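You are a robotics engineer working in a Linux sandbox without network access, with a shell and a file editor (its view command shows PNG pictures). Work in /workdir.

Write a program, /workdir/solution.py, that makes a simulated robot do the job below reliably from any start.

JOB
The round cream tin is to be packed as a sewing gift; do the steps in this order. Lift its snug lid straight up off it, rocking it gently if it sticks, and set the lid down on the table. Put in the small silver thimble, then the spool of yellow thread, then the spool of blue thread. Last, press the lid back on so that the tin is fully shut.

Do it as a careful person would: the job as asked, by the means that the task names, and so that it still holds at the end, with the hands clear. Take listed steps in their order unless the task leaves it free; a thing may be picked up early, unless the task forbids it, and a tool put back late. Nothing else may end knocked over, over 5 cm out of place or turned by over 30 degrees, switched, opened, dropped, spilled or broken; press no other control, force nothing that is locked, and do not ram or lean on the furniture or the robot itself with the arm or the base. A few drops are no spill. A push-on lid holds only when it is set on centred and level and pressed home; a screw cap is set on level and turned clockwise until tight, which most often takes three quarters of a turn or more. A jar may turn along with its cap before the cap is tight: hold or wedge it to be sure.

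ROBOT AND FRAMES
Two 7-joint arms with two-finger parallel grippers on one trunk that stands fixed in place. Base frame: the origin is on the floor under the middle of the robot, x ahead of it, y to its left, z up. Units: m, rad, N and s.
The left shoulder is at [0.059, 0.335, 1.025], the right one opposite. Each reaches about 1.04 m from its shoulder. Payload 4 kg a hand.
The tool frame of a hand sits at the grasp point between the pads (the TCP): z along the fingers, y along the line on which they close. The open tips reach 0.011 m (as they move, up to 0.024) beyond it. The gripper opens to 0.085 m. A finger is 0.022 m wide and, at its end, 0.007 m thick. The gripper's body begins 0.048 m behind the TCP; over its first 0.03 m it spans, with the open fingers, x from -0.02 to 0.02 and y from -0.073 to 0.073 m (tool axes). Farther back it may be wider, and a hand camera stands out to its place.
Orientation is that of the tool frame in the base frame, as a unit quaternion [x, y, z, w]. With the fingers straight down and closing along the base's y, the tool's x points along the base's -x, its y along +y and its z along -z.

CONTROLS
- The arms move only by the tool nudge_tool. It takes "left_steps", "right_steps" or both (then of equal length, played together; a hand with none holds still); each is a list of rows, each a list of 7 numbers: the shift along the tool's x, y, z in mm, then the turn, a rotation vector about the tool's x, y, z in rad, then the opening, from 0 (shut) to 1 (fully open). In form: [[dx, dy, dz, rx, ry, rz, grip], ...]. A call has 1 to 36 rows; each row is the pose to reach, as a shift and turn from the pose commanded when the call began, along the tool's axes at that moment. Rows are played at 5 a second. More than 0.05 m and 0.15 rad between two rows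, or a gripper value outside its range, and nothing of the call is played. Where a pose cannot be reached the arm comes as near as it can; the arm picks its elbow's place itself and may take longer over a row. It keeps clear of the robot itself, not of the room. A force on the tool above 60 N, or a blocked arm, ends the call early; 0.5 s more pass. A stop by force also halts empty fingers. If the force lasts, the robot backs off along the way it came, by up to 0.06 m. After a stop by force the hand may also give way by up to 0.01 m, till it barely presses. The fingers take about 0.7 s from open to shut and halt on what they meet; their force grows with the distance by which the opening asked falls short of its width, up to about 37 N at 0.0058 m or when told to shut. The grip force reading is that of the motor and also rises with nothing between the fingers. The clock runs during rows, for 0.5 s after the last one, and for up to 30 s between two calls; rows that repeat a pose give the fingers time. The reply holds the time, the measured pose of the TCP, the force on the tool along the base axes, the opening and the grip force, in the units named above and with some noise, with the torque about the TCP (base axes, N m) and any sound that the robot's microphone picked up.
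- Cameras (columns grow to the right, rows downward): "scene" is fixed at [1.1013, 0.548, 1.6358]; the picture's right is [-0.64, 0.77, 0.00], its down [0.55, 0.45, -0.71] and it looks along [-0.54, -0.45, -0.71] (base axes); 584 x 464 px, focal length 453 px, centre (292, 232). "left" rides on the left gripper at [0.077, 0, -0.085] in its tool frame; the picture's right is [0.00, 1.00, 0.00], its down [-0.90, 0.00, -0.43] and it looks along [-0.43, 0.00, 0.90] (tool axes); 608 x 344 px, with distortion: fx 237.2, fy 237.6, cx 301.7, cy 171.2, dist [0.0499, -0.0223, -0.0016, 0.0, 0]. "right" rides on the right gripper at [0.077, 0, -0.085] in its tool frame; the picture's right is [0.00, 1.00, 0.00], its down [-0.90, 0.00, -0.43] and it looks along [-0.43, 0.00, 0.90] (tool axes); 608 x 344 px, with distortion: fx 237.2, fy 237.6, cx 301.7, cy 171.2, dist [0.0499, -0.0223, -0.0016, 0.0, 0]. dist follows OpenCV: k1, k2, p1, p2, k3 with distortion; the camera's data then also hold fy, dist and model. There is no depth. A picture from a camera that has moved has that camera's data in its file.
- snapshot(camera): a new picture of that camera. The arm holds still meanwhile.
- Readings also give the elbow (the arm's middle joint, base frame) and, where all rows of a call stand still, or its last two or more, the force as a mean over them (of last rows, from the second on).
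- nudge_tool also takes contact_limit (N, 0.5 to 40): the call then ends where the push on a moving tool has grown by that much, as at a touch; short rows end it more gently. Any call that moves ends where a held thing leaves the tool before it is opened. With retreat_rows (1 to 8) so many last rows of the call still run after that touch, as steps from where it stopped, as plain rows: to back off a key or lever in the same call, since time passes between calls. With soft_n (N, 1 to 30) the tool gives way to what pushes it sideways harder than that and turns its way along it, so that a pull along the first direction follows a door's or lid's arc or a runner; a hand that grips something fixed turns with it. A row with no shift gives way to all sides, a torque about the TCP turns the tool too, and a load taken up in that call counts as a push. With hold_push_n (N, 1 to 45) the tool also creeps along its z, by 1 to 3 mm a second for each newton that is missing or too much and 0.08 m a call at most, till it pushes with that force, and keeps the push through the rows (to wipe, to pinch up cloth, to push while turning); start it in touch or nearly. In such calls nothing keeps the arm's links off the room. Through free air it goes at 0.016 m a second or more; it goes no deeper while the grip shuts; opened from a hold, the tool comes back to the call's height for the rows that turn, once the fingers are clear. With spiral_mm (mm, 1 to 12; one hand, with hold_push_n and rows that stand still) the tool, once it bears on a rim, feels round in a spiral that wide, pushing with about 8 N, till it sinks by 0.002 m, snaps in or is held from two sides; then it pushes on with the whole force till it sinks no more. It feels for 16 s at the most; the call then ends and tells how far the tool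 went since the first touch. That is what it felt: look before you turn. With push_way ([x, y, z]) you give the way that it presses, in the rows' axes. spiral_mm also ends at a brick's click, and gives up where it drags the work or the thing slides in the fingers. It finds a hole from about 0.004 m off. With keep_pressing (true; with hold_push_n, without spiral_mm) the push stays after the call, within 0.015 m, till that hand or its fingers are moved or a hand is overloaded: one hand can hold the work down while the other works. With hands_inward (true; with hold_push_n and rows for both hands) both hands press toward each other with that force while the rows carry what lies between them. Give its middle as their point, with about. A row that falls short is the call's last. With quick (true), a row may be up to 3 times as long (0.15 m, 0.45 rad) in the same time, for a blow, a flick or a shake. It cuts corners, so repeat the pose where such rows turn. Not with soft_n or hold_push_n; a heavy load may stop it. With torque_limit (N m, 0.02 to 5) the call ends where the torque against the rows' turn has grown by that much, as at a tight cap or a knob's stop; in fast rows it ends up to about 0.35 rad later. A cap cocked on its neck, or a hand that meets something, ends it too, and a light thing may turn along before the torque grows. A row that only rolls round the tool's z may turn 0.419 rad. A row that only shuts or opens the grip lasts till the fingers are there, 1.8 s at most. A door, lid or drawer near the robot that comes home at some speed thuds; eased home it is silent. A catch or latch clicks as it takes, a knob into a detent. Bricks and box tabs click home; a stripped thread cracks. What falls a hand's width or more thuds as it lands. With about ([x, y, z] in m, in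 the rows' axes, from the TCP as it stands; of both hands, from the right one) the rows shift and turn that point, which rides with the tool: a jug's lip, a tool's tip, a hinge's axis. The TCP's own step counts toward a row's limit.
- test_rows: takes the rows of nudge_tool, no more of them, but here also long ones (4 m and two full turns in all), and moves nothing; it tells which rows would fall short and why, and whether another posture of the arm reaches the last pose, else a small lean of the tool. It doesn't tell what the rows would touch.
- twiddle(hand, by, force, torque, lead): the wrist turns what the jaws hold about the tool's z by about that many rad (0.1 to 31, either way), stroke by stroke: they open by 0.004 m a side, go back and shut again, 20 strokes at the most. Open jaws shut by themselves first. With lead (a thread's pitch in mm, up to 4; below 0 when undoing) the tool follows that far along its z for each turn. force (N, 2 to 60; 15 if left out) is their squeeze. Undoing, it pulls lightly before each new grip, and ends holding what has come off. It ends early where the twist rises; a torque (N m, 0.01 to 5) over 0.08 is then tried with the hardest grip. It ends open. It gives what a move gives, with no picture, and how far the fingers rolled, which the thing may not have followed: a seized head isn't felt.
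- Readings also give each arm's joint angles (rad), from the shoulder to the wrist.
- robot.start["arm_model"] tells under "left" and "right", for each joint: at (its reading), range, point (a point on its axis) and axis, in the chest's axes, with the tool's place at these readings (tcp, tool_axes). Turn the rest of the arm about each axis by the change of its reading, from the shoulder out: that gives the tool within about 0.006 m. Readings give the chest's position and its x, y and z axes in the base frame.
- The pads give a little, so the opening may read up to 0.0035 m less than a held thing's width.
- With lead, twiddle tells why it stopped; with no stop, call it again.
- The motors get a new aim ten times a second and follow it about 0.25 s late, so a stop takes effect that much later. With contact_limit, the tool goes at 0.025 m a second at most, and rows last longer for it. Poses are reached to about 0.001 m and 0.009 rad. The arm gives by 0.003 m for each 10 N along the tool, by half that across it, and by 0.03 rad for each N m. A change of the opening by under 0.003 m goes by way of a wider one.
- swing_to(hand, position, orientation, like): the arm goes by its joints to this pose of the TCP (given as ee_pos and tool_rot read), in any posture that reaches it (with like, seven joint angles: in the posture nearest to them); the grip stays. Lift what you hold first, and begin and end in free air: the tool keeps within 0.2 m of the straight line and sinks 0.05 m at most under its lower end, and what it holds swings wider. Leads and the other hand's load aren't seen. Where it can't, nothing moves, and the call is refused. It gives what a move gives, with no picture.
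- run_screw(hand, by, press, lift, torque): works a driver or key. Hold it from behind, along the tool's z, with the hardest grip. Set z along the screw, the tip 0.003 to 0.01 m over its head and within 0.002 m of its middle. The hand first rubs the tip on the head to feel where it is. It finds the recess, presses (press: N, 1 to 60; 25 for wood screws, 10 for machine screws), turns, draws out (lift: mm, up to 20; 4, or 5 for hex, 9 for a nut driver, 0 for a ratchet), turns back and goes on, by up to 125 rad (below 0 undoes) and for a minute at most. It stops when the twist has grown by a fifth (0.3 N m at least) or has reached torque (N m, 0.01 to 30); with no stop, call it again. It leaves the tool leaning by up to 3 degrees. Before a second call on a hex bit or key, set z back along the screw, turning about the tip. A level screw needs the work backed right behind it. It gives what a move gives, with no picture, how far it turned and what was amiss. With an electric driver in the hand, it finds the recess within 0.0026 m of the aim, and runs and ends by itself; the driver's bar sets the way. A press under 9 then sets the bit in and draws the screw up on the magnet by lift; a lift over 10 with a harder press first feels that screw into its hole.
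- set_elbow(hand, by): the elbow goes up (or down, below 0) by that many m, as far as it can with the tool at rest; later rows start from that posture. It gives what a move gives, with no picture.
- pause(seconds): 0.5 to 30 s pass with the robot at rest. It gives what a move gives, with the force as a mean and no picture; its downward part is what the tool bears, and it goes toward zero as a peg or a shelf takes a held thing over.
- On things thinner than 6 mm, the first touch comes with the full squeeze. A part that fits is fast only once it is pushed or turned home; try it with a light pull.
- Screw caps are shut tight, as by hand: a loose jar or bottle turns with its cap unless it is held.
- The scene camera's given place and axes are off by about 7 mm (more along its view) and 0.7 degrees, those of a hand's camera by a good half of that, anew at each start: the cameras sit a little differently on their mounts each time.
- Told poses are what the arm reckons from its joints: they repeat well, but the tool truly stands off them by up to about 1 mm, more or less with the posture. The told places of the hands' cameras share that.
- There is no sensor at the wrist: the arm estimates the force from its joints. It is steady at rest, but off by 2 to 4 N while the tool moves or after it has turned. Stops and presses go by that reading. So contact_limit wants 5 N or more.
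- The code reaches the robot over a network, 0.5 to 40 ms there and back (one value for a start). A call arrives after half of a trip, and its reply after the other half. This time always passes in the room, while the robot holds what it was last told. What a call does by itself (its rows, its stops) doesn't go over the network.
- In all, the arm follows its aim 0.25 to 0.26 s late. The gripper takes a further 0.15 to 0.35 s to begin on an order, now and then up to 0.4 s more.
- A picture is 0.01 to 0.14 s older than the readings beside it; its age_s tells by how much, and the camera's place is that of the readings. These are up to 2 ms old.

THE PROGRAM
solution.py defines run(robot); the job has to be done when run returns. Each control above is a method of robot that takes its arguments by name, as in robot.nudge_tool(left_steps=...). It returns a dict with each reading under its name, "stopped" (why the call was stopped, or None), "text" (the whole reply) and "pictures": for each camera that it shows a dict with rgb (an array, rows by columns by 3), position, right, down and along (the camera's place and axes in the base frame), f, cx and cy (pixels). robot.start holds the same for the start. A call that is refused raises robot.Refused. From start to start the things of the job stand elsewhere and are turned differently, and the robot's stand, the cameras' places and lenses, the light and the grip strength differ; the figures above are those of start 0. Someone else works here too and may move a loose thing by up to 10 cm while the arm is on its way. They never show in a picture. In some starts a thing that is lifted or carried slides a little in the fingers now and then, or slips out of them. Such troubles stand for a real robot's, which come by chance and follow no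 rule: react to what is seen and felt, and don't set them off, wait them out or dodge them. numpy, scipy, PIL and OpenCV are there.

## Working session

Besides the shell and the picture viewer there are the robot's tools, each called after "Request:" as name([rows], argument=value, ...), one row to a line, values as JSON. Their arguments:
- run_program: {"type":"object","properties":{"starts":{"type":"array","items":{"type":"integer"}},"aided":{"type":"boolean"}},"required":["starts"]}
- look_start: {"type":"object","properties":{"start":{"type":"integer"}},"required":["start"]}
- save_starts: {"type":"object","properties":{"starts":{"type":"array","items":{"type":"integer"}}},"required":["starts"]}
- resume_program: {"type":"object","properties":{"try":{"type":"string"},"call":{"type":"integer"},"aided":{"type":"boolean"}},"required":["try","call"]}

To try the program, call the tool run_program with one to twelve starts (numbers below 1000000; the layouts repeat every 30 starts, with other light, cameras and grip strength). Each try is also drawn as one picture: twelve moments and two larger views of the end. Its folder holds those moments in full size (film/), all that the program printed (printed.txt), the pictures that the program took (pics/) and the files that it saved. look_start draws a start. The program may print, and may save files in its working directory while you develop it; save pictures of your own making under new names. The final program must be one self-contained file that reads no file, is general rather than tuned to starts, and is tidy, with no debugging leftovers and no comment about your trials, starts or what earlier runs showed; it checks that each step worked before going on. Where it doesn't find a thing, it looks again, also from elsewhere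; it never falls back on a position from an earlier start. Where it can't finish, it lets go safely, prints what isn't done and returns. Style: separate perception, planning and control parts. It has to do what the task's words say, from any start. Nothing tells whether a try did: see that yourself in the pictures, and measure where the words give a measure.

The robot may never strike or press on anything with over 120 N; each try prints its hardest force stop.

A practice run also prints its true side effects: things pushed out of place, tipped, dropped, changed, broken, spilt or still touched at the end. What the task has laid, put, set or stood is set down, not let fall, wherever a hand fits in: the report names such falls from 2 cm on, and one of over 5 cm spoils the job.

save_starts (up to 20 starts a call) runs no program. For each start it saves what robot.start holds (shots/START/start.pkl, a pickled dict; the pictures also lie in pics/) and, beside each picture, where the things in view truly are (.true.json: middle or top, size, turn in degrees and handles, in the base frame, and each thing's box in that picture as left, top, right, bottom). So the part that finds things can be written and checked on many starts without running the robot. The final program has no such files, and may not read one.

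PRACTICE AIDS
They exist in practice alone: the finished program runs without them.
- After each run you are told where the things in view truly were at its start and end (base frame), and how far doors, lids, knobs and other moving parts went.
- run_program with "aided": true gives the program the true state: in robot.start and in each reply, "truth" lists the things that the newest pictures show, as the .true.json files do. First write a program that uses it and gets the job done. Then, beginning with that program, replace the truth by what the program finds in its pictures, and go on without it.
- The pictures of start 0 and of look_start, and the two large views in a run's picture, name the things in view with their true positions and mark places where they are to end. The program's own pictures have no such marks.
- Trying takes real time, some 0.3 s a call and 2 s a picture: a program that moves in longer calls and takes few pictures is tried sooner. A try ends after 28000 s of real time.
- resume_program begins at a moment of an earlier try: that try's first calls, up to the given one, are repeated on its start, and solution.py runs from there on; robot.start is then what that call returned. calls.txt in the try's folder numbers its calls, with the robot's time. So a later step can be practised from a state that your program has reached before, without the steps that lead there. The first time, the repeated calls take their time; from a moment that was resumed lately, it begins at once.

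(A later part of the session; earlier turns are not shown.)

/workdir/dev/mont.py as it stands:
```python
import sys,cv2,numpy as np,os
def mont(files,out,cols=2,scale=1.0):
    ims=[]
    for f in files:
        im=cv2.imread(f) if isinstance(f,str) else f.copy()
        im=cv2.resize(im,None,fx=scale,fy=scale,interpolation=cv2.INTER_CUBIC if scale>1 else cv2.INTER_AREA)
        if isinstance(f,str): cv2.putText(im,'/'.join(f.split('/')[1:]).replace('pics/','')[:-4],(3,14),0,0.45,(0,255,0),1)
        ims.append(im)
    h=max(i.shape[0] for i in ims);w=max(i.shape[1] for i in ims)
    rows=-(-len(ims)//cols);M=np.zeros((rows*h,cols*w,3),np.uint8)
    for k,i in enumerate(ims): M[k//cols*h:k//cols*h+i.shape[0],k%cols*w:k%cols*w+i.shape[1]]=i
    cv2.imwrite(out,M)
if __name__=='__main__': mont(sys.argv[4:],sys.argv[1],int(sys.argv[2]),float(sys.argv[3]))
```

View /workdir/v/m.png

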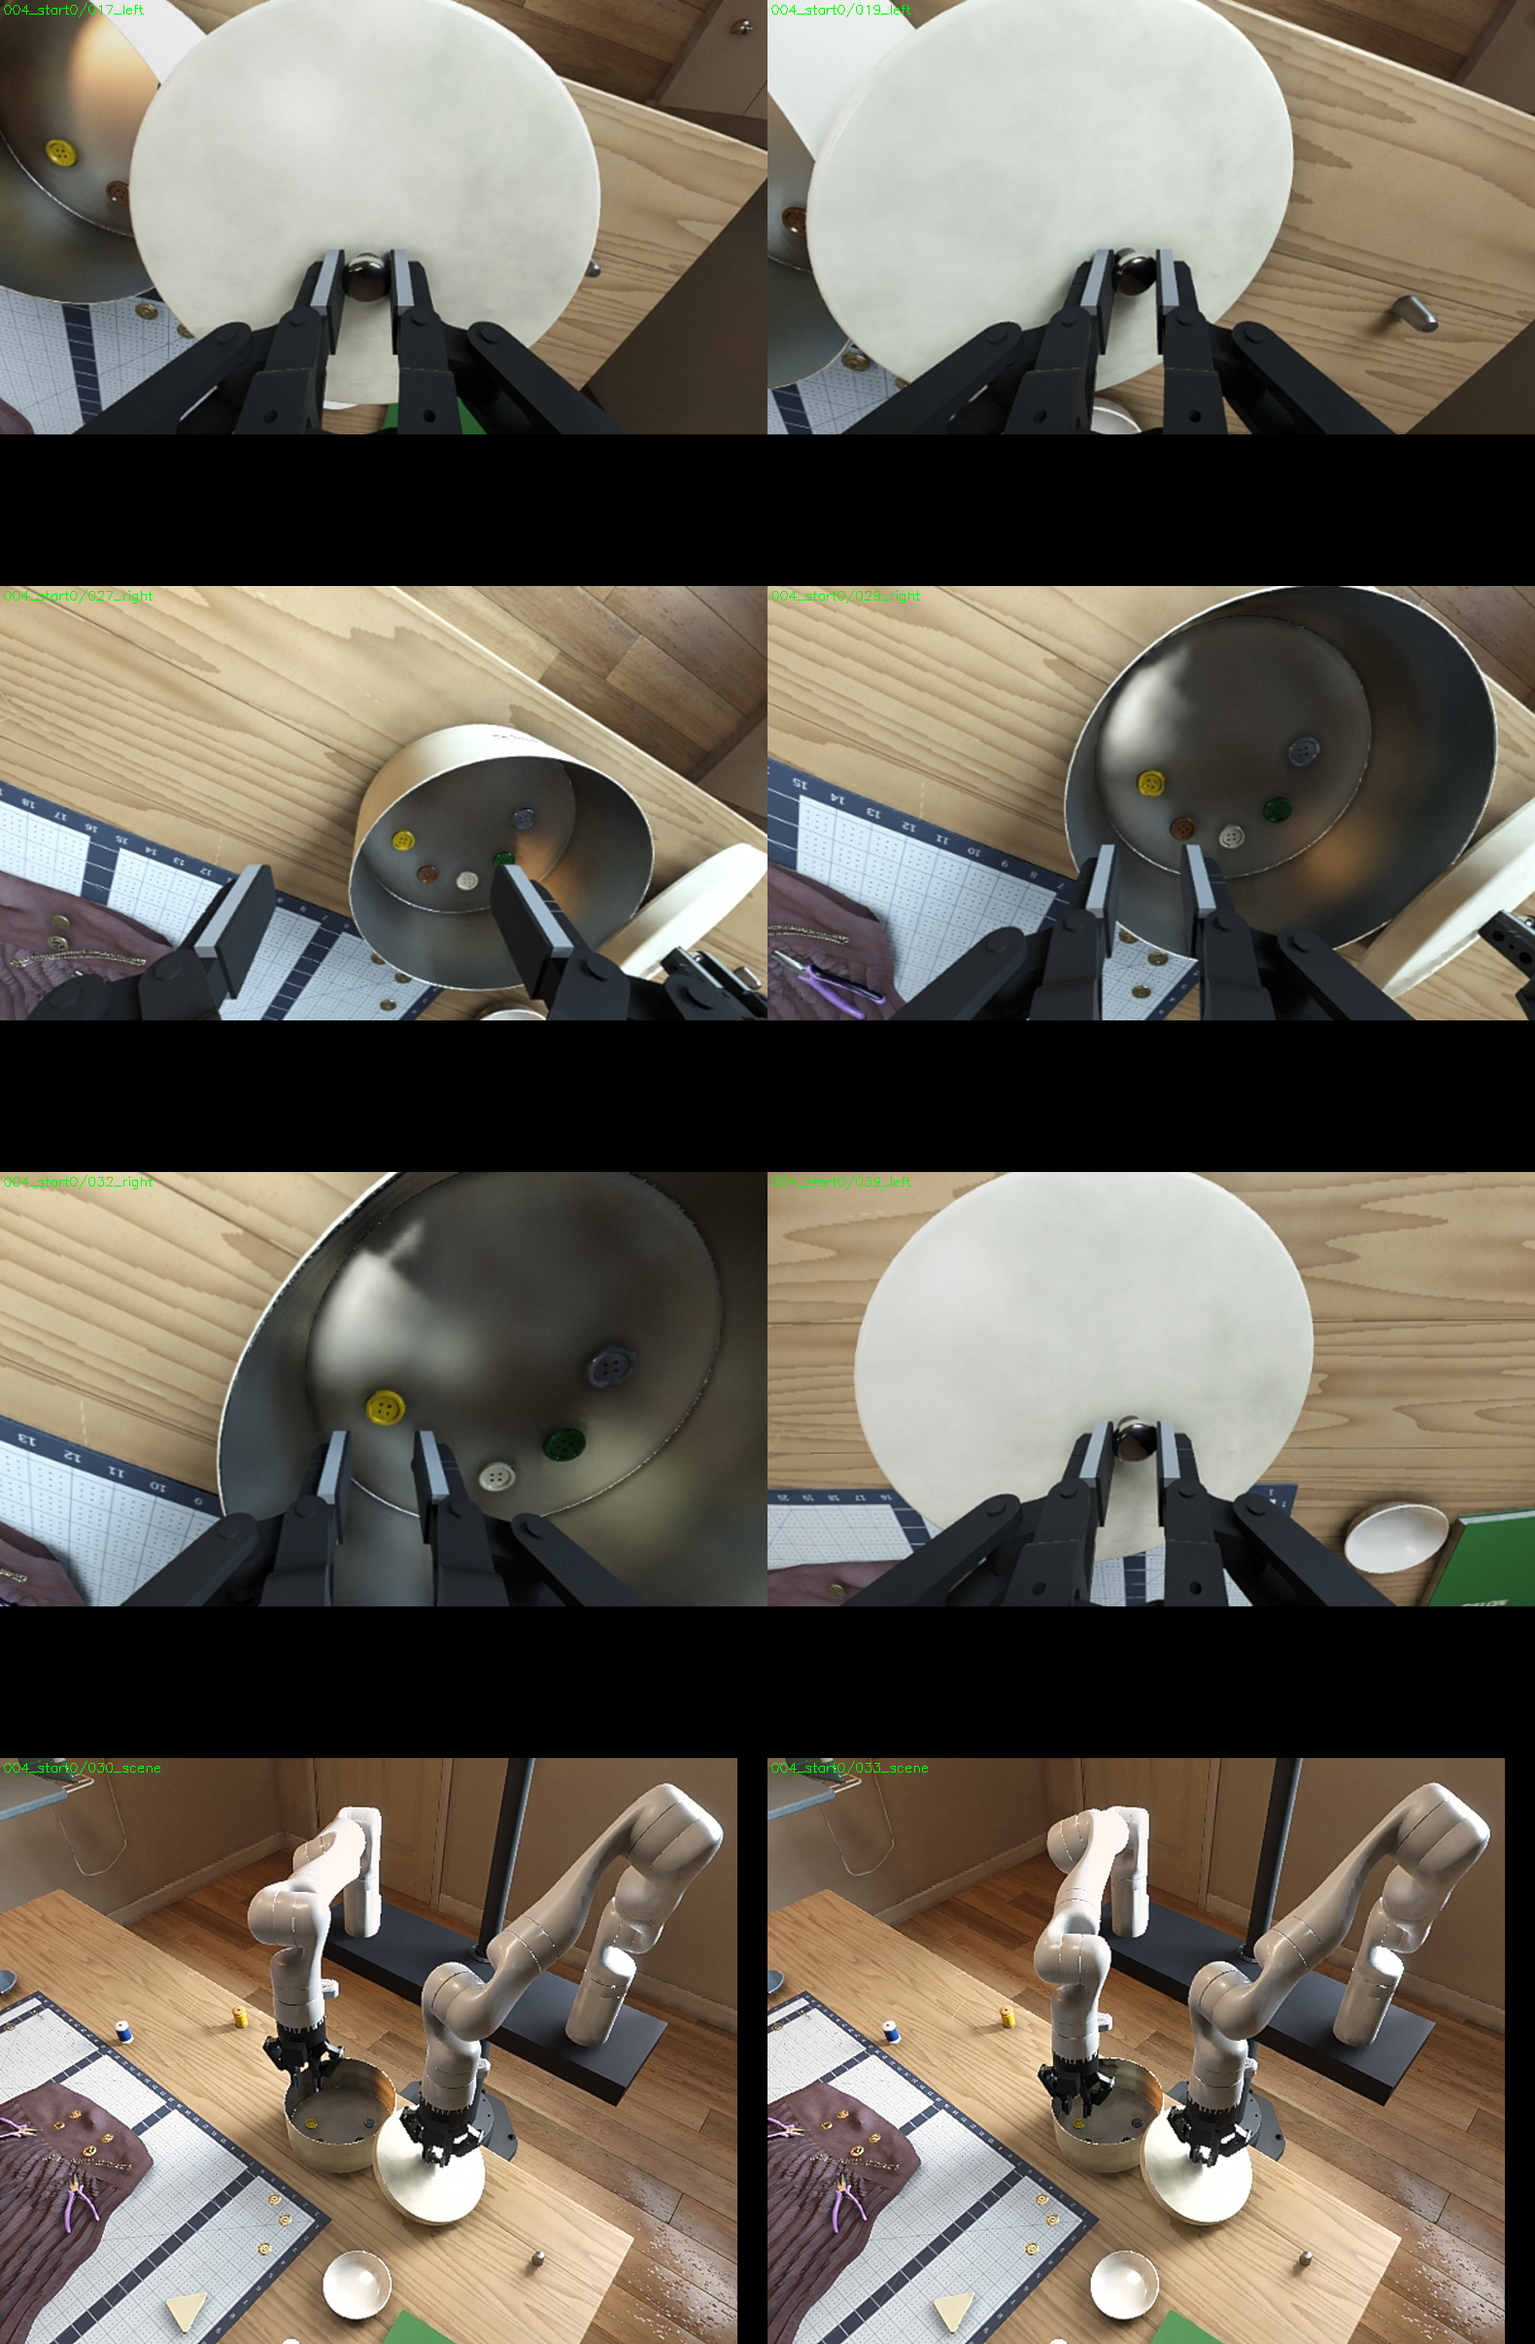

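```bash
cd /workdir; cat > dev/base.py <<'E'
import numpy as np, cv2, json
from scipy.spatial.transform import Rotation as Rot
DOWN=Rot.from_quat([0,1,0,0])
def down(yaw=0.0): return Rot.from_rotvec([0,0,yaw])*DOWN
class Arm:
    def __init__(s,robot,side):
        s.r=robot;s.side=side;s.last=robot.start;s.grip=robot.start[side+'_opening']/0.0852 if robot.start[side+'_grasp_force']<3 else 0.0
        s.cp,s.cR=s.p,s.R
    @property
    def p(s): return np.array(s.last[s.side+'_ee_pos'])
    @property
    def R(s): return Rot.from_quat(s.last[s.side+'_tool_rot'])
    @property
    def F(s): return np.array(s.last[s.side+'_force'])
    def show(s,tag=''):
        l=s.last;k=s.side
        extra=[x for x in l['text'].split('\n') if not x.startswith(('left','right','chest','time','stop'))]
        tr=' '.join('%s%s/%s'%(t['name'][-3:],t['centre'],t['tilt']) for t in l.get('truth',[]) if t['name'] in ('lid','button tin'))
        print(tag,l['time'],l[k+'_ee_pos'],'F',l[k+'_force'],'T',l[k+'_torque'],'o',l[k+'_opening'],(l['stopped'] or '')[:70],extra or '',tr)
    def go(s,p=None,R=None,grip=None,step=0.04,turn=0.12,hold=0,tag='',**kw):
        p=s.cp if p is None else np.array(p,float);R=s.cR if R is None else R
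        if grip is not None: s.grip=grip
        d=s.cR.inv().apply(p-s.cp);w=(s.cR.inv()*R).as_rotvec()
        n=int(max(1,np.ceil(np.linalg.norm(d)/step),np.ceil(np.linalg.norm(w)/turn)))
        rows=[[*(d*1000*i/n),*(w*i/n),s.grip] for i in range(1,n+1)]
        rows+= [rows[-1]]*hold
        s.last=s.r.nudge_tool(**{s.side+'_steps':[[float(v) for v in r] for r in rows]},**kw); s.show(tag)
        if s.last['stopped'] or 'hold_push_n' in kw: s.cp=s.p
        else: s.cp=p
        s.cR=R
        return s.last
def snap(robot,cam='scene'): return robot.snapshot(camera=cam)
E
cat dev/base.py > solution.py; cat >> solution.py <<'E'
def run(robot):
    T={t['name']:t for t in robot.start['truth']}
    L=Arm(robot,'left');R=Arm(robot,'right')
    k=np.array(T['lid']['handles'][0])
    print(robot.test_rows(left_steps=[[-200,0,200,0,0,0,1],[-500,0,200,0,0,0,1],[-200,0,200,0,0,1.5,1]]))
    L.go(k+[0,0,0.08],down(),grip=0.45,tag='hover')
    L.go(k+[0,0,0.0145],down(),tag='hover')
    L.go(grip=0,tag='close')
    g=L.cp
    for z in (0.0005,0.001,0.0015,0.002,0.003): L.go(g+[0,0,z],hold=3,tag='lift')
    L.go(g+[0,0,0.04],down(),step=0.005,tag='lift')
    L.go(g+[-0.03,0.24,0.04],down(0.3),tag='carry'); snap(robot,'left')
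    L.go(g+[-0.03,0.24,-0.06],down(0.3),tag='carry'); snap(robot,'left')
    L.go(g+[-0.03,0.24,-0.08],step=0.003,contact_limit=6,tag='touch')
    L.go(hold=3,tag='still')
    snap(robot,'left')
    R.go(k+[-0.03,-0.03,0.06],down(0.3),tag='R look'); snap(robot,'right')
    R.go(k+[0.0,0.0,0.05],down(0.0),tag='R look'); print(snap(robot,'right')['truth'])
    R.go(k+[0.0,0.0,0.03],down(0.3),grip=0.3,tag='R look'); snap(robot,'right')
    R.go([k[0],k[1],0.83],tag='R in'); 
    R.go([k[0],k[1],0.79],step=0.003,contact_limit=6,tag='R probe')
    snap(robot,'right'); snap(robot); snap(robot,'left')
    R.go(k+[0.0,0.0,0.05]);R.go([0.52,-0.15,0.90],down(0.3))
    L.go(g+[-0.03,0.24,0.04],down(0.3),tag='carry')
    L.go(g+[0,0,0.04],down(),tag='carry');snap(robot,'left');snap(robot,'right')
    for z in (0.018,0.012,0.008,0.004,0.002,0.0,-0.002,-0.004,-0.006,-0.008):
        L.go(g+[0,0,z],down(),hold=3,tag='seat %g'%z)
        if L.last['left_force'][2]>35: break
    snap(robot,'right')
    L.go(g,tag='ease')
    L.go(grip=0.6,tag='open')
    L.go(g+[0,0,0.06],down(),tag='up');snap(robot,'left')
E
```

```text
(no output)
```

Request:
run_program(starts=[0], aided=true)

```text
start 0: the program ran to its end; ended at 54 s after 49 calls; force stops 0; side effects: none; picture: runs/005_start0/film.png
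truly, at the start (base frame, m): button tin middle [0.64, 0.05, 0.822], turned -90.0 degrees; thimble middle [0.632, 0.497, 0.791], turned 113.0 degrees; thread spool middle [0.559, -0.256, 0.801], turned 123.0 degrees; thread spool middle [0.747, -0.409, 0.801], turned 54.0 degrees; lid middle [0.64, 0.05, 0.868], turned -90.0 degrees
truly, at the end (base frame, m): button tin middle [0.64, 0.05, 0.822], turned -90.0 degrees; thimble middle [0.632, 0.497, 0.791], turned 113.0 degrees; thread spool middle [0.559, -0.256, 0.801], turned 123.0 degrees; thread spool middle [0.747, -0.409, 0.801], turned 54.0 degrees; lid middle [0.64, 0.05, 0.868], turned -90.0 degrees; spare crest button middle [0.815, 0.11, 0.785], turned 40.0 degrees; spare crest button middle [0.83, 0.15, 0.785], turned -70.0 degrees; spare crest button middle [0.885, 0.16, 0.785], turned -150.0 degrees; white dish middle [0.84, 0.31, 0.79], turned -90.0 degrees; sewn crest button middle [0.92, -0.211, 0.786], turned -89.0 degrees; marking chalk middle [1.023, 0.133, 0.786], turned -70.0 degrees; fine brass chain middle [0.968, -0.188, 0.788]; sewn crest button middle [0.955, -0.209, 0.786], turned -58.0 degrees; thread spool middle [0.97, 0.305, 0.801], turned -90.0 degrees; chain-nose pliers middle [1.014, -0.136, 0.788], turned -103.0 degrees; sewn crest button middle [0.927, -0.305, 0.787], turned -93.0 degrees
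rce on the tool changed by as mu  tin[0.64, 0.05, 0.822]/0 lid[0.61, 0.29, 0.797]/0
 32.8 [0.6399, 0.049, 0.9297] F [0.5, -0.1, 0.0] T [0.16, 0.15, -0.04] o 0.0255   tin[0.64, 0.05, 0.822]/0 lid[0.61, 0.29, 0.797]/0
 35.0 [0.5205, -0.1507, 0.9007] F [0.7, 1.5, -0.2] T [-0.2, 0.28, 0.05] o 0.0255   tin[0.64, 0.05, 0.822]/0 lid[0.609, 0.29, 0.797]/0
carry 36.0 [0.6096, 0.2897, 0.9339] F [-1.1, 1.3, -2.8] T [-0.22, -0.07, -0.12] o 0.0213   tin[0.64, 0.05, 0.822]/0 lid[0.609, 0.29, 0.908]/0
carry 38.0 [0.6394, 0.0498, 0.9342] F [-1.1, 0.7, -2.0] T [-0.22, 0.09, 0.11] o 0.0213   tin[0.64, 0.05, 0.822]/0 lid[0.639, 0.05, 0.908]/0
seat 0.018 39.3 [0.6396, 0.0501, 0.9122] F [-1.6, 0.7, -2.0] T [-0.18, -0.06, 0.14] o 0.0213   tin[0.64, 0.05, 0.822]/0 lid[0.639, 0.05, 0.886]/0
seat 0.012 40.6 [0.6393, 0.0499, 0.9064] F [-1.5, 0.6, -1.9] T [-0.17, -0.03, 0.13] o 0.0213   tin[0.64, 0.05, 0.822]/0 lid[0.639, 0.05, 0.88]/0
seat 0.008 41.9 [0.6395, 0.0502, 0.9023] F [-1.2, 0.2, -1.4] T [-0.17, 0.04, 0.05] o 0.0213   tin[0.64, 0.05, 0.822]/0 lid[0.639, 0.05, 0.876]/0
seat 0.004 43.2 [0.6395, 0.0498, 0.8986] F [-1.7, 0.3, -1.5] T [-0.2, -0.08, 0.07] o 0.0213   tin[0.64, 0.05, 0.822]/0 lid[0.639, 0.05, 0.872]/0
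seat 0.002 44.5 [0.6399, 0.0499, 0.8967] F [-1.1, 0.8, -1.3] T [-0.23, -0.01, 0.0] o 0.0213   tin[0.64, 0.05, 0.822]/0 lid[0.64, 0.05, 0.87]/0
seat 0 45.8 [0.6398, 0.0495, 0.8955] F [-1.4, 1.1, 0.5] T [-0.29, -0.04, 0.03] o 0.0213   tin[0.64, 0.05, 0.822]/0 lid[0.64, 0.05, 0.869]/0
seat -0.002 47.1 [0.6398, 0.0496, 0.8953] F [-2.2, 1.3, 3.8] T [-0.24, -0.06, 0.02] o 0.0213   tin[0.64, 0.05, 0.822]/0 lid[0.64, 0.05, 0.869]/0
seat -0.004 48.4 [0.6401, 0.0494, 0.8953] F [-2.6, 1.3, 5.1] T [-0.22, -0.06, 0.04] o 0.0213   tin[0.64, 0.05, 0.822]/0 lid[0.64, 0.05, 0.869]/0
seat -0.006 49.7 [0.6402, 0.0497, 0.8945] F [-1.7, 0.9, 7.0] T [-0.18, 0.01, 0.04] o 0.0213  ['heard: snap'] tin[0.64, 0.05, 0.822]/0 lid[0.64, 0.05, 0.868]/0
seat -0.008 51.0 [0.6403, 0.0497, 0.8945] F [-3.8, 2.1, 9.5] T [-0.17, 0.01, 0.01] o 0.0213   tin[0.64, 0.05, 0.822]/0 lid[0.64, 0.05, 0.868]/0
ease 51.7 [0.6403, 0.0497, 0.8945] F [-1.4, 0.8, 0.0] T [-0.27, -0.05, 0.01] o 0.0213   tin[0.64, 0.05, 0.822]/0 lid[0.64, 0.05, 0.868]/0
open 53.0 [0.6403, 0.0497, 0.8945] F [-1.6, 0.8, -0.3] T [-0.24, -0.05, 0.03] o 0.0515   tin[0.64, 0.05, 0.822]/0 lid[0.64, 0.05, 0.868]/0
up 53.9 [0.639, 0.05, 0.9551] F [-1.5, 0.2, -1.9] T [-0.17, -0.07, 0.11] o 0.0515   tin[0.64, 0.05, 0.822]/0 lid[0.64, 0.05, 0.868]/0
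```

```bash
cd /workdir; D=$(ls -d runs/*|tail -1); echo $D; cat $D/printed.txt | cut -c1-900 | head -24; ls $D/pics/*.png | xargs -n1 basename | tr '\n' ' '
```

```text
runs/005_start0
{'stopped': None, 'text': 'left hand would fall short: row 2, 3 (row 2: joint 4 at its end (1 is at the shoulder); short by 0.176 m and 0.0 rad; another posture of the arm reaches the last pose)', 'left hand would fall short': 'row 2, 3 (row 2: joint 4 at its end (1 is at the shoulder); short by 0.176 m and 0.0 rad; another posture of the arm reaches the last pose)', 'truth': [{'name': 'button tin', 'centre': [0.64, 0.05, 0.822], 'size': [0.196, 0.196, 0.085], 'yaw': -90.0, 'tilt': 0, 'foot_top_z': [0.78, 0.865]}, {'name': 'thimble', 'centre': [0.632, 0.497, 0.791], 'size': [0.018, 0.018, 0.022], 'yaw': 113.0, 'tilt': 0, 'foot_top_z': [0.78, 0.802]}, {'name': 'thread spool', 'centre': [0.559, -0.256, 0.801], 'size': [0.028, 0.028, 0.043], 'yaw': 123.0, 'tilt': 0, 'foot_top_z': [0.78, 0.823]}, {'name': 'thread spool', 'centre': [0.747, -0.409, 0.801], 'size': [0.028, 0.028, 0.043], 'yaw':
hover 3.1 [0.6398, 0.0501, 0.9599] F [-0.1, -1.0, 0.3] T [0.24, -0.19, -0.09] o 0.0389   tin[0.64, 0.05, 0.822]/0 lid[0.64, 0.05, 0.868]/0
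hover 4.7 [0.6402, 0.05, 0.8944] F [-0.2, -0.1, 0.1] T [0.17, -0.1, -0.07] o 0.0389   tin[0.64, 0.05, 0.822]/0 lid[0.64, 0.05, 0.868]/0
close 6.0 [0.6402, 0.0499, 0.8946] F [-0.3, -0.4, 0.3] T [0.18, -0.12, -0.1] o 0.0213   tin[0.64, 0.05, 0.822]/0 lid[0.64, 0.05, 0.868]/0
lift 7.5 [0.6404, 0.05, 0.8955] F [0.8, -0.1, -0.9] T [0.08, -0.01, -0.1] o 0.0213  ['heard: pop'] tin[0.64, 0.05, 0.822]/0 lid[0.64, 0.05, 0.869]/0
lift 8.8 [0.6403, 0.05, 0.8954] F [0.5, -0.2, 0.0] T [0.11, -0.04, -0.1] o 0.0213   tin[0.64, 0.05, 0.822]/0 lid[0.64, 0.05, 0.869]/0
lift 10.1 [0.6403, 0.05, 0.8954] F [0.5, -0.3, 0.0] T [0.11, -0.06, -0.1] o 0.0213   tin[0.64, 0.05, 0.822]/0 lid[0.64, 0.05, 0.869]/0
lift 11.4 [0.6403, 0.05, 0.896] F [0.5, -0.4, -1.9] T [0.17, -0.06, -0.12] o 0.0213   tin[0.64, 0.05, 0.822]/0 lid[0.64, 0.05, 0.87]/0
lift 12.7 [0.6404, 0.0504, 0.8969] F [0.4, -0.5, -2.3] T [0.15, -0.08, -0.1] o 0.0213   tin[0.64, 0.05, 0.822]/0 lid[0.64, 0.05, 0.87]/0
lift 14.8 [0.6398, 0.05, 0.9352] F [-0.2, 0.4, -2.7] T [0.03, -0.11, -0.08] o 0.0213   tin[0.64, 0.05, 0.822]/0 lid[0.64, 0.05, 0.909]/0
carry 17.4 [0.6106, 0.2893, 0.9341] F [-0.3, -1.2, -1.6] T [0.42, -0.17, -0.08] o 0.0213   tin[0.64, 0.05, 0.822]/0 lid[0.61, 0.289, 0.908]/0
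carry 19.3 [0.6096, 0.2904, 0.8335] F [1.4, -1.0, -0.8] T [0.3, -0.06, -0.09] o 0.0213   tin[0.64, 0.05, 0.822]/0 lid[0.61, 0.29, 0.807]/0
touch 21.1 [0.61, 0.2904, 0.8234] F [-0.2, 0.4, 1.4] T [0.04, 0.07, 0.08] o 0.0213 stopped in row 6 (left hand): the force on the tool changed by as much  tin[0.64, 0.05, 0.822]/0 lid[0.61, 0.29, 0.797]/0
still 22.4 [0.6101, 0.2904, 0.8234] F [-0.1, 0.7, 0.9] T [0.02, 0.04, 0.07] o 0.0213   tin[0.64, 0.05, 0.822]/0 lid[0.61, 0.29, 0.797]/0
R look 24.9 [0.6099, 0.02, 0.9407] F [0.2, 0.3, 0.4] T [-0.17, -0.01, 0.08] o 0.0851   tin[0.64, 0.05, 0.822]/0 lid[0.61, 0.29, 0.797]/0
R look 26.1 [0.6399, 0.0498, 0.9303] F [-1.0, 0.1, 1.4] T [-0.05, -0.23, 0.01] o 0.0851   tin[0.64, 0.05, 0.822]/0 lid[0.61, 0.29, 0.797]/0
[{'name': 'button tin', 'centre': [0.64, 0.05, 0.822], 'size': [0.196, 0.196, 0.085], 'yaw': -90.0, 'tilt': 0, 'foot_top_z': [0.78, 0.865]}, {'name': 'thimble', 'centre': [0.632, 0.497, 0.791], 'size': [0.018, 0.018, 0.022], 'yaw': 113.0, 'tilt': 0, 'foot_top_z': [0.78, 0.802]}, {'name': 'thread spool', 'centre': [0.559, -0.256, 0.801], 'size': [0.028, 0.028, 0.043], 'yaw': 123.0, 'tilt': 0, 'foot_top_z': [0.78, 0.823]}, {'name': 'thread spool', 'centre': [0.747, -0.409, 0.801], 'size': [0.028, 0.028, 0.043], 'yaw': 54.0, 'tilt': 0, 'foot_top_z': [0.78, 0.823]}, {'name': 'lid', 'centre': [0.61, 0.29, 0.797], 'size': [0.202, 0.202, 0.034], 'yaw': -73.0, 'tilt': 0, 'foot_top_z': [0.78, 0.814], 'handles': [[0.61, 0.29, 0.809]]}, {'name': 'button', 'centre': [0.65, 0.1, 0.786], 'size': [0.022, 0.021, 0.004], 'yaw': -90.0, 'tilt': 0, 'foot_top_z': [0.784, 0.788]}, {'name': 'button', 'centre':
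R look 27.7 [0.6396, 0.05, 0.9095] F [1.1, 1.3, 2.3] T [-0.29, 0.11, 0.11] o 0.0255   tin[0.64, 0.05, 0.822]/0 lid[0.61, 0.29, 0.797]/0
R in 28.8 [0.6398, 0.0496, 0.83] F [0.4, -0.1, 2.7] T [-0.04, -0.07, 0.23] o 0.0255   tin[0.64, 0.05, 0.822]/0 lid[0.61, 0.29, 0.797]/0
R probe 31.5 [0.6394, 0.0503, 0.8074] F [-1.6, 0.0, 1.4] T [0.04, -0.26, -0.14] o 0.0255 stopped in row 11 (right hand): the force on the tool changed by as mu  tin[0.64, 0.05, 0.822]/0 lid[0.61, 0.29, 0.797]/0
 32.8 [0.6399, 0.049, 0.9297] F [0.5, -0.1, 0.0] T [0.16, 0.15, -0.04] o 0.0255   tin[0.64, 0.05, 0.822]/0 lid[0.61, 0.29, 0.797]/0
 35.0 [0.5205, -0.1507, 0.9007] F [0.7, 1.5, -0.2] T [-0.2, 0.28, 0.05] o 0.0255   tin[0.64, 0.05, 0.822]/0 lid[0.609, 0.29, 0.797]/0
carry 36.0 [0.6096, 0.2897, 0.9339] F [-1.1, 1.3, -2.8] T [-0.22, -0.07, -0.12] o 0.0213   tin[0.64, 0.05, 0.822]/0 lid[0.609, 0.29, 0.908]/0
carry 38.0 [0.6394, 0.0498, 0.9342] F [-1.1, 0.7, -2.0] T [-0.22, 0.09, 0.11] o 0.0213   tin[0.64, 0.05, 0.822]/0 lid[0.639, 0.05, 0.908]/0
000_left.png 000_right.png 000_scene.png 015_left.png 017_left.png 020_left.png 023_right.png 025_right.png 027_right.png 031_right.png 032_scene.png 033_left.png 039_left.png 040_right.png 053_right.png 058_left.png 
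```

```bash
cd /workdir; python - <<'E'
import ast
for l in open('runs/005_start0/printed.txt'):
    if l.startswith("[{"):
        for t in ast.literal_eval(l): print(t)
E
P=runs/005_start0/pics; python dev/mont.py v/m.png 2 1.2 $P/{015,020}_left.png $P/{025,031,040,053}_right.png
```

```text
{'name': 'button tin', 'centre': [0.64, 0.05, 0.822], 'size': [0.196, 0.196, 0.085], 'yaw': -90.0, 'tilt': 0, 'foot_top_z': [0.78, 0.865]}
{'name': 'thimble', 'centre': [0.632, 0.497, 0.791], 'size': [0.018, 0.018, 0.022], 'yaw': 113.0, 'tilt': 0, 'foot_top_z': [0.78, 0.802]}
{'name': 'thread spool', 'centre': [0.559, -0.256, 0.801], 'size': [0.028, 0.028, 0.043], 'yaw': 123.0, 'tilt': 0, 'foot_top_z': [0.78, 0.823]}
{'name': 'thread spool', 'centre': [0.747, -0.409, 0.801], 'size': [0.028, 0.028, 0.043], 'yaw': 54.0, 'tilt': 0, 'foot_top_z': [0.78, 0.823]}
{'name': 'lid', 'centre': [0.61, 0.29, 0.797], 'size': [0.202, 0.202, 0.034], 'yaw': -73.0, 'tilt': 0, 'foot_top_z': [0.78, 0.814], 'handles': [[0.61, 0.29, 0.809]]}
{'name': 'button', 'centre': [0.65, 0.1, 0.786], 'size': [0.022, 0.021, 0.004], 'yaw': -90.0, 'tilt': 0, 'foot_top_z': [0.784, 0.788]}
{'name': 'button', 'centre': [0.605, 0.09, 0.786], 'size': [0.022, 0.021, 0.004], 'yaw': 42.0, 'tilt': 0, 'foot_top_z': [0.784, 0.788]}
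{'name': 'button', 'centre': [0.685, 0.08, 0.786], 'size': [0.022, 0.021, 0.004], 'yaw': -57.0, 'tilt': 0, 'foot_top_z': [0.784, 0.788]}
{'name': 'button', 'centre': [0.695, 0.04, 0.786], 'size': [0.022, 0.021, 0.004], 'yaw': -24.0, 'tilt': 0, 'foot_top_z': [0.784, 0.788]}
{'name': 'button', 'centre': [0.67, 0.0, 0.786], 'size': [0.022, 0.021, 0.004], 'yaw': 9.0, 'tilt': 0, 'foot_top_z': [0.784, 0.788]}
{'name': 'white dish', 'centre': [0.84, 0.31, 0.79], 'size': [0.1, 0.098, 0.02], 'yaw': -90.0, 'tilt': 0, 'foot_top_z': [0.78, 0.8]}
{'name': 'spare crest button', 'centre': [0.815, 0.11, 0.785], 'size': [0.021, 0.021, 0.006], 'yaw': 40.0, 'tilt': 180, 'foot_top_z': [0.782, 0.788]}
{'name': 'spare crest button', 'centre': [0.83, 0.15, 0.785], 'size': [0.021, 0.021, 0.006], 'yaw': -70.0, 'tilt': 180, 'foot_top_z': [0.782, 0.788]}
{'name': 'spare crest button', 'centre': [0.885, 0.16, 0.785], 'size': [0.021, 0.021, 0.006], 'yaw': -150.0, 'tilt': 180, 'foot_top_z': [0.782, 0.788]}
{'name': 'notebook', 'centre': [0.92, 0.47, 0.786], 'size': [0.155, 0.21, 0.013], 'yaw': -84.0, 'tilt': 0, 'foot_top_z': [0.78, 0.793]}
{'name': 'thread spool', 'centre': [0.97, 0.305, 0.801], 'size': [0.028, 0.028, 0.043], 'yaw': -90.0, 'tilt': 0, 'foot_top_z': [0.78, 0.823]}
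```

View /workdir/v/m.png

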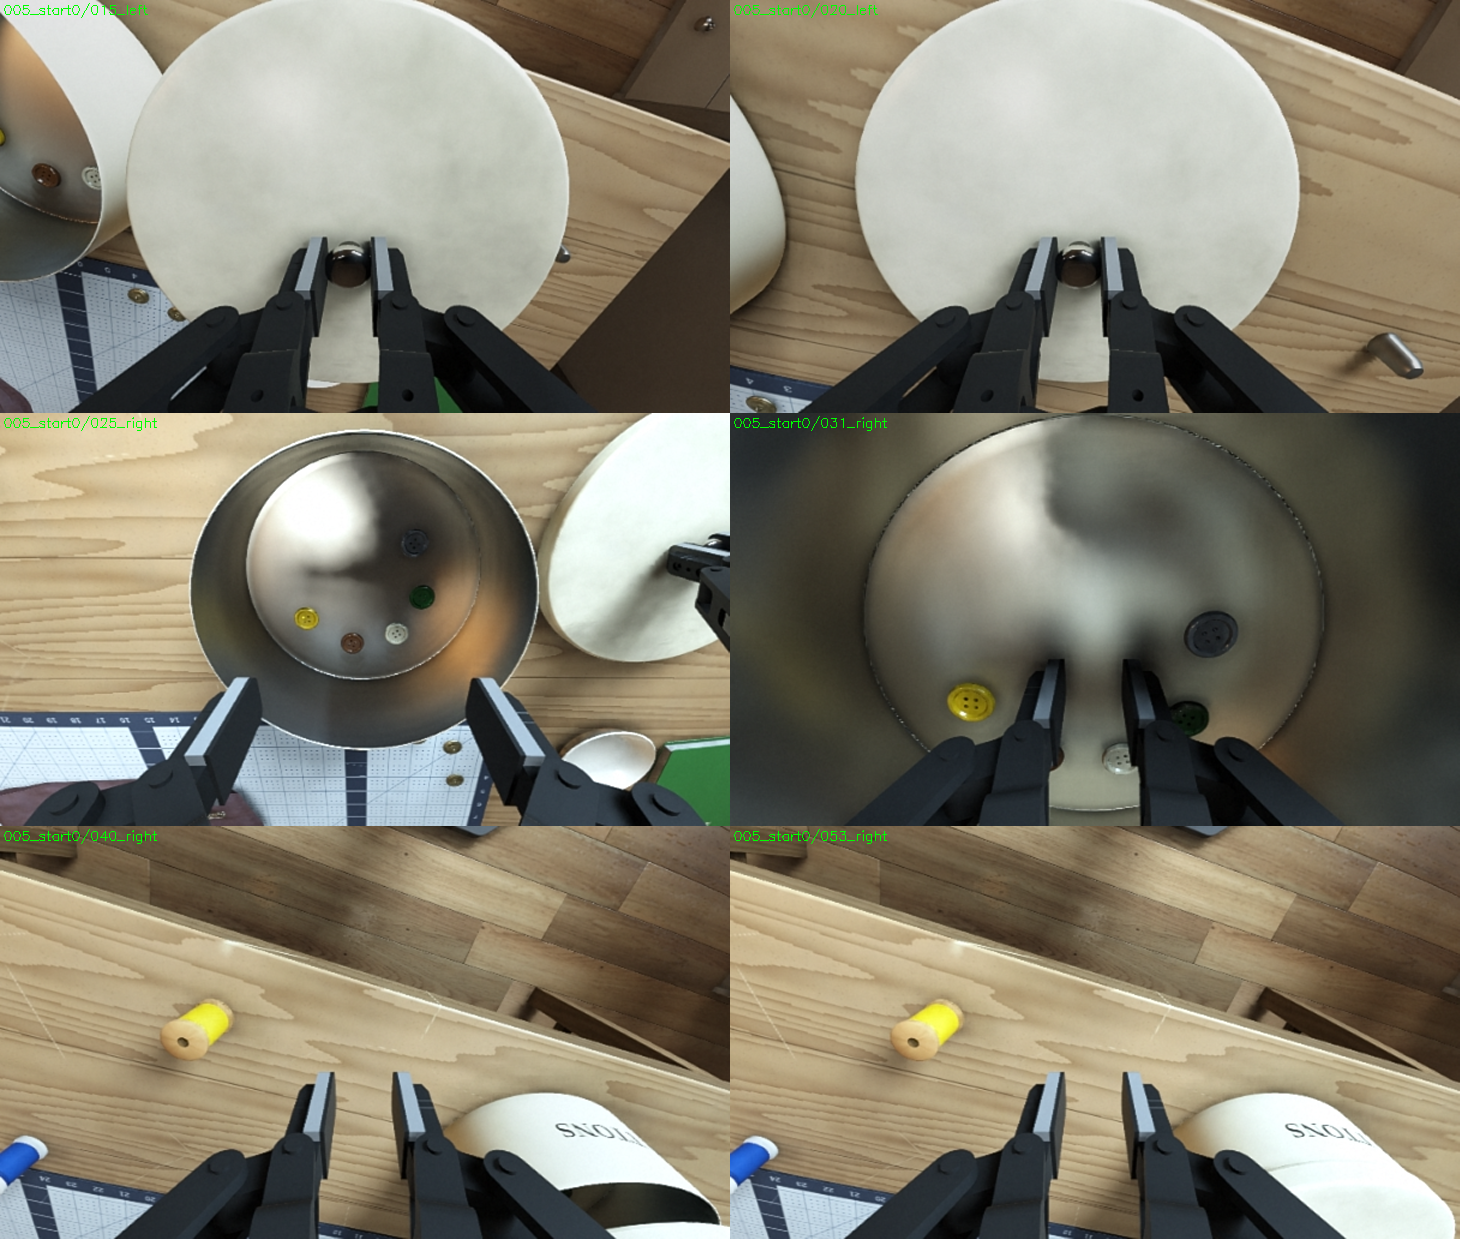

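```bash
cd /workdir; cat dev/base.py > solution.py; cat >> solution.py <<'E'
def run(robot):
    L=Arm(robot,'left');L.cR=down()
    def tin(): return np.array([t for t in L.last['truth'] if t['name']=='button tin'][0]['centre'])
    L.go(hold=1,tag='s')
    for off in [(0.0015,0),(0.003,0),(0,0.003),(-0.004,0),(0,-0.005),(0.007,0)]:
        c=tin(); g=np.array([c[0]+off[0],c[1]+off[1],0.8945])
        print('OFF',off)
        L.go(g+[0,0,0.022],tag='above',hold=1)
        L.go(g+[0,0,0.001],step=0.003,contact_limit=6,tag='down')
        L.go(hold=3,tag='still')
        L.go(g+[0,0,0.03],step=0.005,tag='up')
    R=Arm(robot,'right')
    R.go([0.55,-0.45,0.92],down(-0.5))
    for gr in (0,0.2,0.33,0.45,0.6,0.8,1.0):
        R.go(grip=gr,tag='grip'); snap(robot,'right')
E
sed -n 36,42p runs/005_start0/calls.txt
```

```text
36 40.6 s nudge_tool
37 41.9 s nudge_tool
38 43.2 s nudge_tool
39 44.5 s nudge_tool
40 45.8 s nudge_tool
41 47.1 s nudge_tool
42 48.4 s nudge_tool
```

Request:
resume_program(try="runs/005_start0", call=38, aided=true)

```text
start 0: the program ran to its end; ended at 89 s after 40 calls; force stops 0; side effects: button tin/cap is still touched; picture: runs/006_start0/film.png
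truly, at the start (base frame, m): button tin middle [0.64, 0.05, 0.822], turned -90.0 degrees; thimble middle [0.632, 0.497, 0.791], turned 113.0 degrees; thread spool middle [0.559, -0.256, 0.801], turned 123.0 degrees; thread spool middle [0.747, -0.409, 0.801], turned 54.0 degrees; lid middle [0.64, 0.05, 0.868], turned -90.0 degrees
truly, at the end (base frame, m): button tin middle [0.64, 0.053, 0.822], turned -90.0 degrees; thimble middle [0.632, 0.497, 0.791], turned 113.0 degrees; thread spool middle [0.559, -0.256, 0.801], turned 123.0 degrees; thread spool middle [0.747, -0.409, 0.801], turned 54.0 degrees; lid middle [0.646, 0.053, 0.899], turned -90.0 degrees; spare crest button middle [0.815, 0.11, 0.785], turned 40.0 degrees; spare crest button middle [0.83, 0.15, 0.785], turned -70.0 degrees; spare crest button middle [0.885, 0.16, 0.785], turned -150.0 degrees; white dish middle [0.84, 0.31, 0.79], turned -90.0 degrees; sewn crest button middle [0.92, -0.211, 0.786], turned -89.0 degrees; large cog charm middle [0.885, -0.635, 0.783], turned -90.0 degrees; marking chalk middle [1.023, 0.133, 0.786], turned -70.0 degrees; fine brass chain middle [0.968, -0.188, 0.788]; sewn crest button middle [0.927, -0.305, 0.787], turned -93.0 degrees; sewn crest button middle [0.955, -0.209, 0.786], turned -58.0 degrees; thread spool middle [0.97, 0.305, 0.801], turned -90.0 degrees
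truly, parts that move: chain-nose pliers grip turns from 17 (shut) to 0 (open) degrees: 17 at the start, 17 to 17 on the way, 17 at the end
, -0.03, -0.23] o 0.0213   tin[0.64, 0.053, 0.822]/0 lid[0.638, 0.051, 0.9]/4
OFF (0, -0.005)
above 68.8 [0.6405, 0.0483, 0.9176] F [0.2, 1.0, -2.1] T [-0.1, -0.12, -0.21] o 0.0213   tin[0.64, 0.053, 0.822]/0 lid[0.641, 0.048, 0.891]/4
down 70.6 [0.6409, 0.0478, 0.9068] F [-0.3, -1.2, -0.6] T [0.2, -0.13, 0.09] o 0.0213 stopped in row 7 (left hand): the force on the tool changed by as much  tin[0.64, 0.053, 0.822]/0 lid[0.641, 0.048, 0.881]/1
still 71.9 [0.6409, 0.0479, 0.9073] F [-0.3, -1.4, -0.9] T [0.22, -0.16, 0.06] o 0.0213   tin[0.64, 0.053, 0.822]/0 lid[0.641, 0.048, 0.881]/1
up 73.2 [0.6399, 0.0478, 0.9255] F [-1.0, -0.5, -2.2] T [0.06, -0.13, -0.03] o 0.0213   tin[0.64, 0.053, 0.822]/0 lid[0.64, 0.048, 0.899]/1
OFF (0.007, 0)
above 74.1 [0.6468, 0.0525, 0.9166] F [-0.8, -0.2, -1.3] T [0.0, -0.09, 0.02] o 0.0213   tin[0.64, 0.053, 0.822]/0 lid[0.646, 0.053, 0.891]/1
down 76.0 [0.6471, 0.0532, 0.9055] F [0.4, 0.3, 1.4] T [-0.02, 0.16, 0.03] o 0.0213 stopped in row 7 (left hand): the force on the tool changed by as much  tin[0.64, 0.053, 0.822]/0 lid[0.646, 0.053, 0.88]/3
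still 77.2 [0.6471, 0.0533, 0.9062] F [0.2, 0.2, 1.3] T [0.04, 0.09, -0.01] o 0.0213   tin[0.64, 0.053, 0.822]/0 lid[0.646, 0.053, 0.88]/3
up 78.5 [0.6463, 0.0527, 0.9251] F [-0.4, -0.2, -1.7] T [0.05, -0.14, 0.03] o 0.0213   tin[0.64, 0.053, 0.822]/0 lid[0.645, 0.053, 0.899]/3
 80.9 [0.5496, -0.4508, 0.92] F [-1.9, -1.8, 0.4] T [0.1, -0.16, -0.19] o 0.0255   tin[0.64, 0.053, 0.822]/0 lid[0.646, 0.053, 0.9]/3
grip 82.0 [0.5497, -0.4508, 0.92] F [-0.8, -1.8, 0.1] T [0.06, 0.04, -0.16] o 0.0   tin[0.64, 0.053, 0.822]/0 lid[0.646, 0.053, 0.899]/3
grip 83.1 [0.5497, -0.4508, 0.9199] F [-0.3, -2.2, 0.0] T [0.09, 0.1, -0.16] o 0.0168   tin[0.64, 0.053, 0.822]/0 lid[0.646, 0.053, 0.899]/3
grip 84.2 [0.5497, -0.4508, 0.9199] F [-0.8, -2.3, 0.1] T [0.13, 0.05, -0.16] o 0.028   tin[0.64, 0.053, 0.822]/0 lid[0.646, 0.053, 0.899]/3
grip 85.3 [0.5497, -0.4508, 0.9199] F [-1.5, -2.3, 0.2] T [0.14, -0.06, -0.16] o 0.0381   tin[0.64, 0.053, 0.822]/0 lid[0.646, 0.053, 0.899]/3
grip 86.5 [0.5497, -0.4508, 0.9199] F [-1.6, -2.5, 0.4] T [0.18, -0.09, -0.17] o 0.0507   tin[0.64, 0.053, 0.822]/0 lid[0.646, 0.053, 0.899]/3
grip 87.6 [0.5497, -0.4508, 0.9199] F [-1.8, -2.9, -0.3] T [0.22, -0.11, -0.17] o 0.068   tin[0.64, 0.053, 0.822]/0 lid[0.646, 0.053, 0.899]/3
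grip 88.7 [0.5497, -0.4508, 0.9199] F [-1.6, -3.1, -0.1] T [0.24, -0.07, -0.17] o 0.0848   tin[0.64, 0.053, 0.822]/0 lid[0.646, 0.053, 0.899]/3
```

```bash
cd /workdir; D=$(ls -d runs/*|tail -1); echo $D; cat $D/printed.txt | sed 's/(left hand).*as much//' | cut -c1-200 | head -19; ls $D/pics/*.png | xargs -n1 basename | tr '\n' ' '
```

```text
runs/006_start0
s 44.1 [0.6397, 0.0499, 0.8985] F [-1.5, 0.5, -1.5] T [-0.23, -0.05, 0.05] o 0.0213   tin[0.64, 0.05, 0.822]/0 lid[0.639, 0.05, 0.872]/0
OFF (0.0015, 0)
above 45.0 [0.6413, 0.0498, 0.9166] F [-1.5, 1.5, -3.1] T [-0.33, 0.01, -0.05] o 0.0213   tin[0.64, 0.05, 0.822]/0 lid[0.641, 0.05, 0.89]/0
down 47.1 [0.6414, 0.0498, 0.8957] F [-2.9, 0.0, 2.6] T [0.13, -0.13, 0.09] o 0.0213   tin[0.64, 0.05, 0.822]/0 lid[0.641, 0.05, 0.869]/0
still 48.4 [0.6414, 0.0499, 0.8957] F [-3.0, -0.2, 2.3] T [0.13, -0.12, 0.11] o 0.0213   tin[0.64, 0.05, 0.822]/0 lid[0.641, 0.05, 0.869]/0
up 50.1 [0.6418, 0.0501, 0.9256] F [1.0, -1.5, 0.0] T [0.25, 0.24, -0.04] o 0.0213   tin[0.64, 0.05, 0.822]/0 lid[0.641, 0.05, 0.899]/0
OFF (0.003, 0)
above 51.0 [0.6431, 0.05, 0.9161] F [0.0, -1.2, 1.8] T [0.27, 0.17, 0.06] o 0.0213   tin[0.64, 0.05, 0.822]/0 lid[0.643, 0.05, 0.889]/0
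down 53.1 [0.6423, 0.05, 0.8958] F [-2.4, 0.2, -0.3] T [-0.22, -0.12, 0.14] o 0.0213   tin[0.641, 0.05, 0.822]/0 lid[0.642, 0.05, 0.869]/0
still 54.4 [0.6424, 0.0501, 0.8958] F [-2.6, 0.2, 0.1] T [-0.24, -0.12, 0.14] o 0.0213   tin[0.641, 0.05, 0.822]/0 lid[0.642, 0.05, 0.869]/0
up 56.1 [0.6427, 0.0504, 0.9244] F [0.3, 0.2, -3.2] T [-0.18, -0.04, 0.05] o 0.0213   tin[0.642, 0.05, 0.822]/0 lid[0.643, 0.05, 0.898]/0
OFF (0, 0.003)
above 57.0 [0.6418, 0.0526, 0.9169] F [-0.3, 0.0, -1.7] T [-0.14, -0.21, 0.13] o 0.0213   tin[0.642, 0.05, 0.822]/0 lid[0.642, 0.053, 0.89]/0
down 59.1 [0.642, 0.0518, 0.8967] F [1.8, -2.9, 0.9] T [0.25, 0.05, -0.06] o 0.0213   tin[0.642, 0.051, 0.822]/0 lid[0.642, 0.052, 0.871]/2
still 60.4 [0.642, 0.0518, 0.8967] F [1.4, -3.2, 0.8] T [0.24, 0.07, -0.05] o 0.0213   tin[0.642, 0.051, 0.823]/0 lid[0.642, 0.052, 0.871]/2
up 62.1 [0.6417, 0.0535, 0.9247] F [1.3, 1.0, -3.5] T [0.0, 0.11, -0.18] o 0.0213   tin[0.641, 0.052, 0.822]/0 lid[0.642, 0.053, 0.899]/2
OFF (-0.004, 0)
above 63.0 [0.6368, 0.053, 0.9165] F [1.0, -0.3, -1.7] T [0.17, 0.22, -0.01] o 0.0213   tin[0.641, 0.052, 0.822]/0 lid[0.637, 0.052, 0.89]/2
down 65.0 [0.6364, 0.0523, 0.9029] F [0.1, 0.1, -2.5] T [0.11, 0.0, -0.22] o 0.0213 stopped in row 8   tin[0.64, 0.053, 0.822]/0 lid[0.637, 0.053, 0.877]/4
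080_right.png 083_right.png 085_right.png 087_right.png 089_right.png 091_right.png 094_right.png 
```

```bash
cd /workdir; python - <<'E'
import cv2,numpy as np,sys
sys.path.insert(0,'dev')
from mont import mont
ims=[cv2.imread(f'runs/006_start0/pics/{n}_right.png')[180:344,100:510] for n in ('080','085','089','094')]
ims+=[cv2.imread(f'shots/{s}/pics/000_{c}.png')[180:344,100:510] for s,c in ((5,'left'),(21,'right'),(26,'left'),(8,'right'))]
mont(ims,'v/m.png',2,2.0)
E
```

```text
(no output)
```

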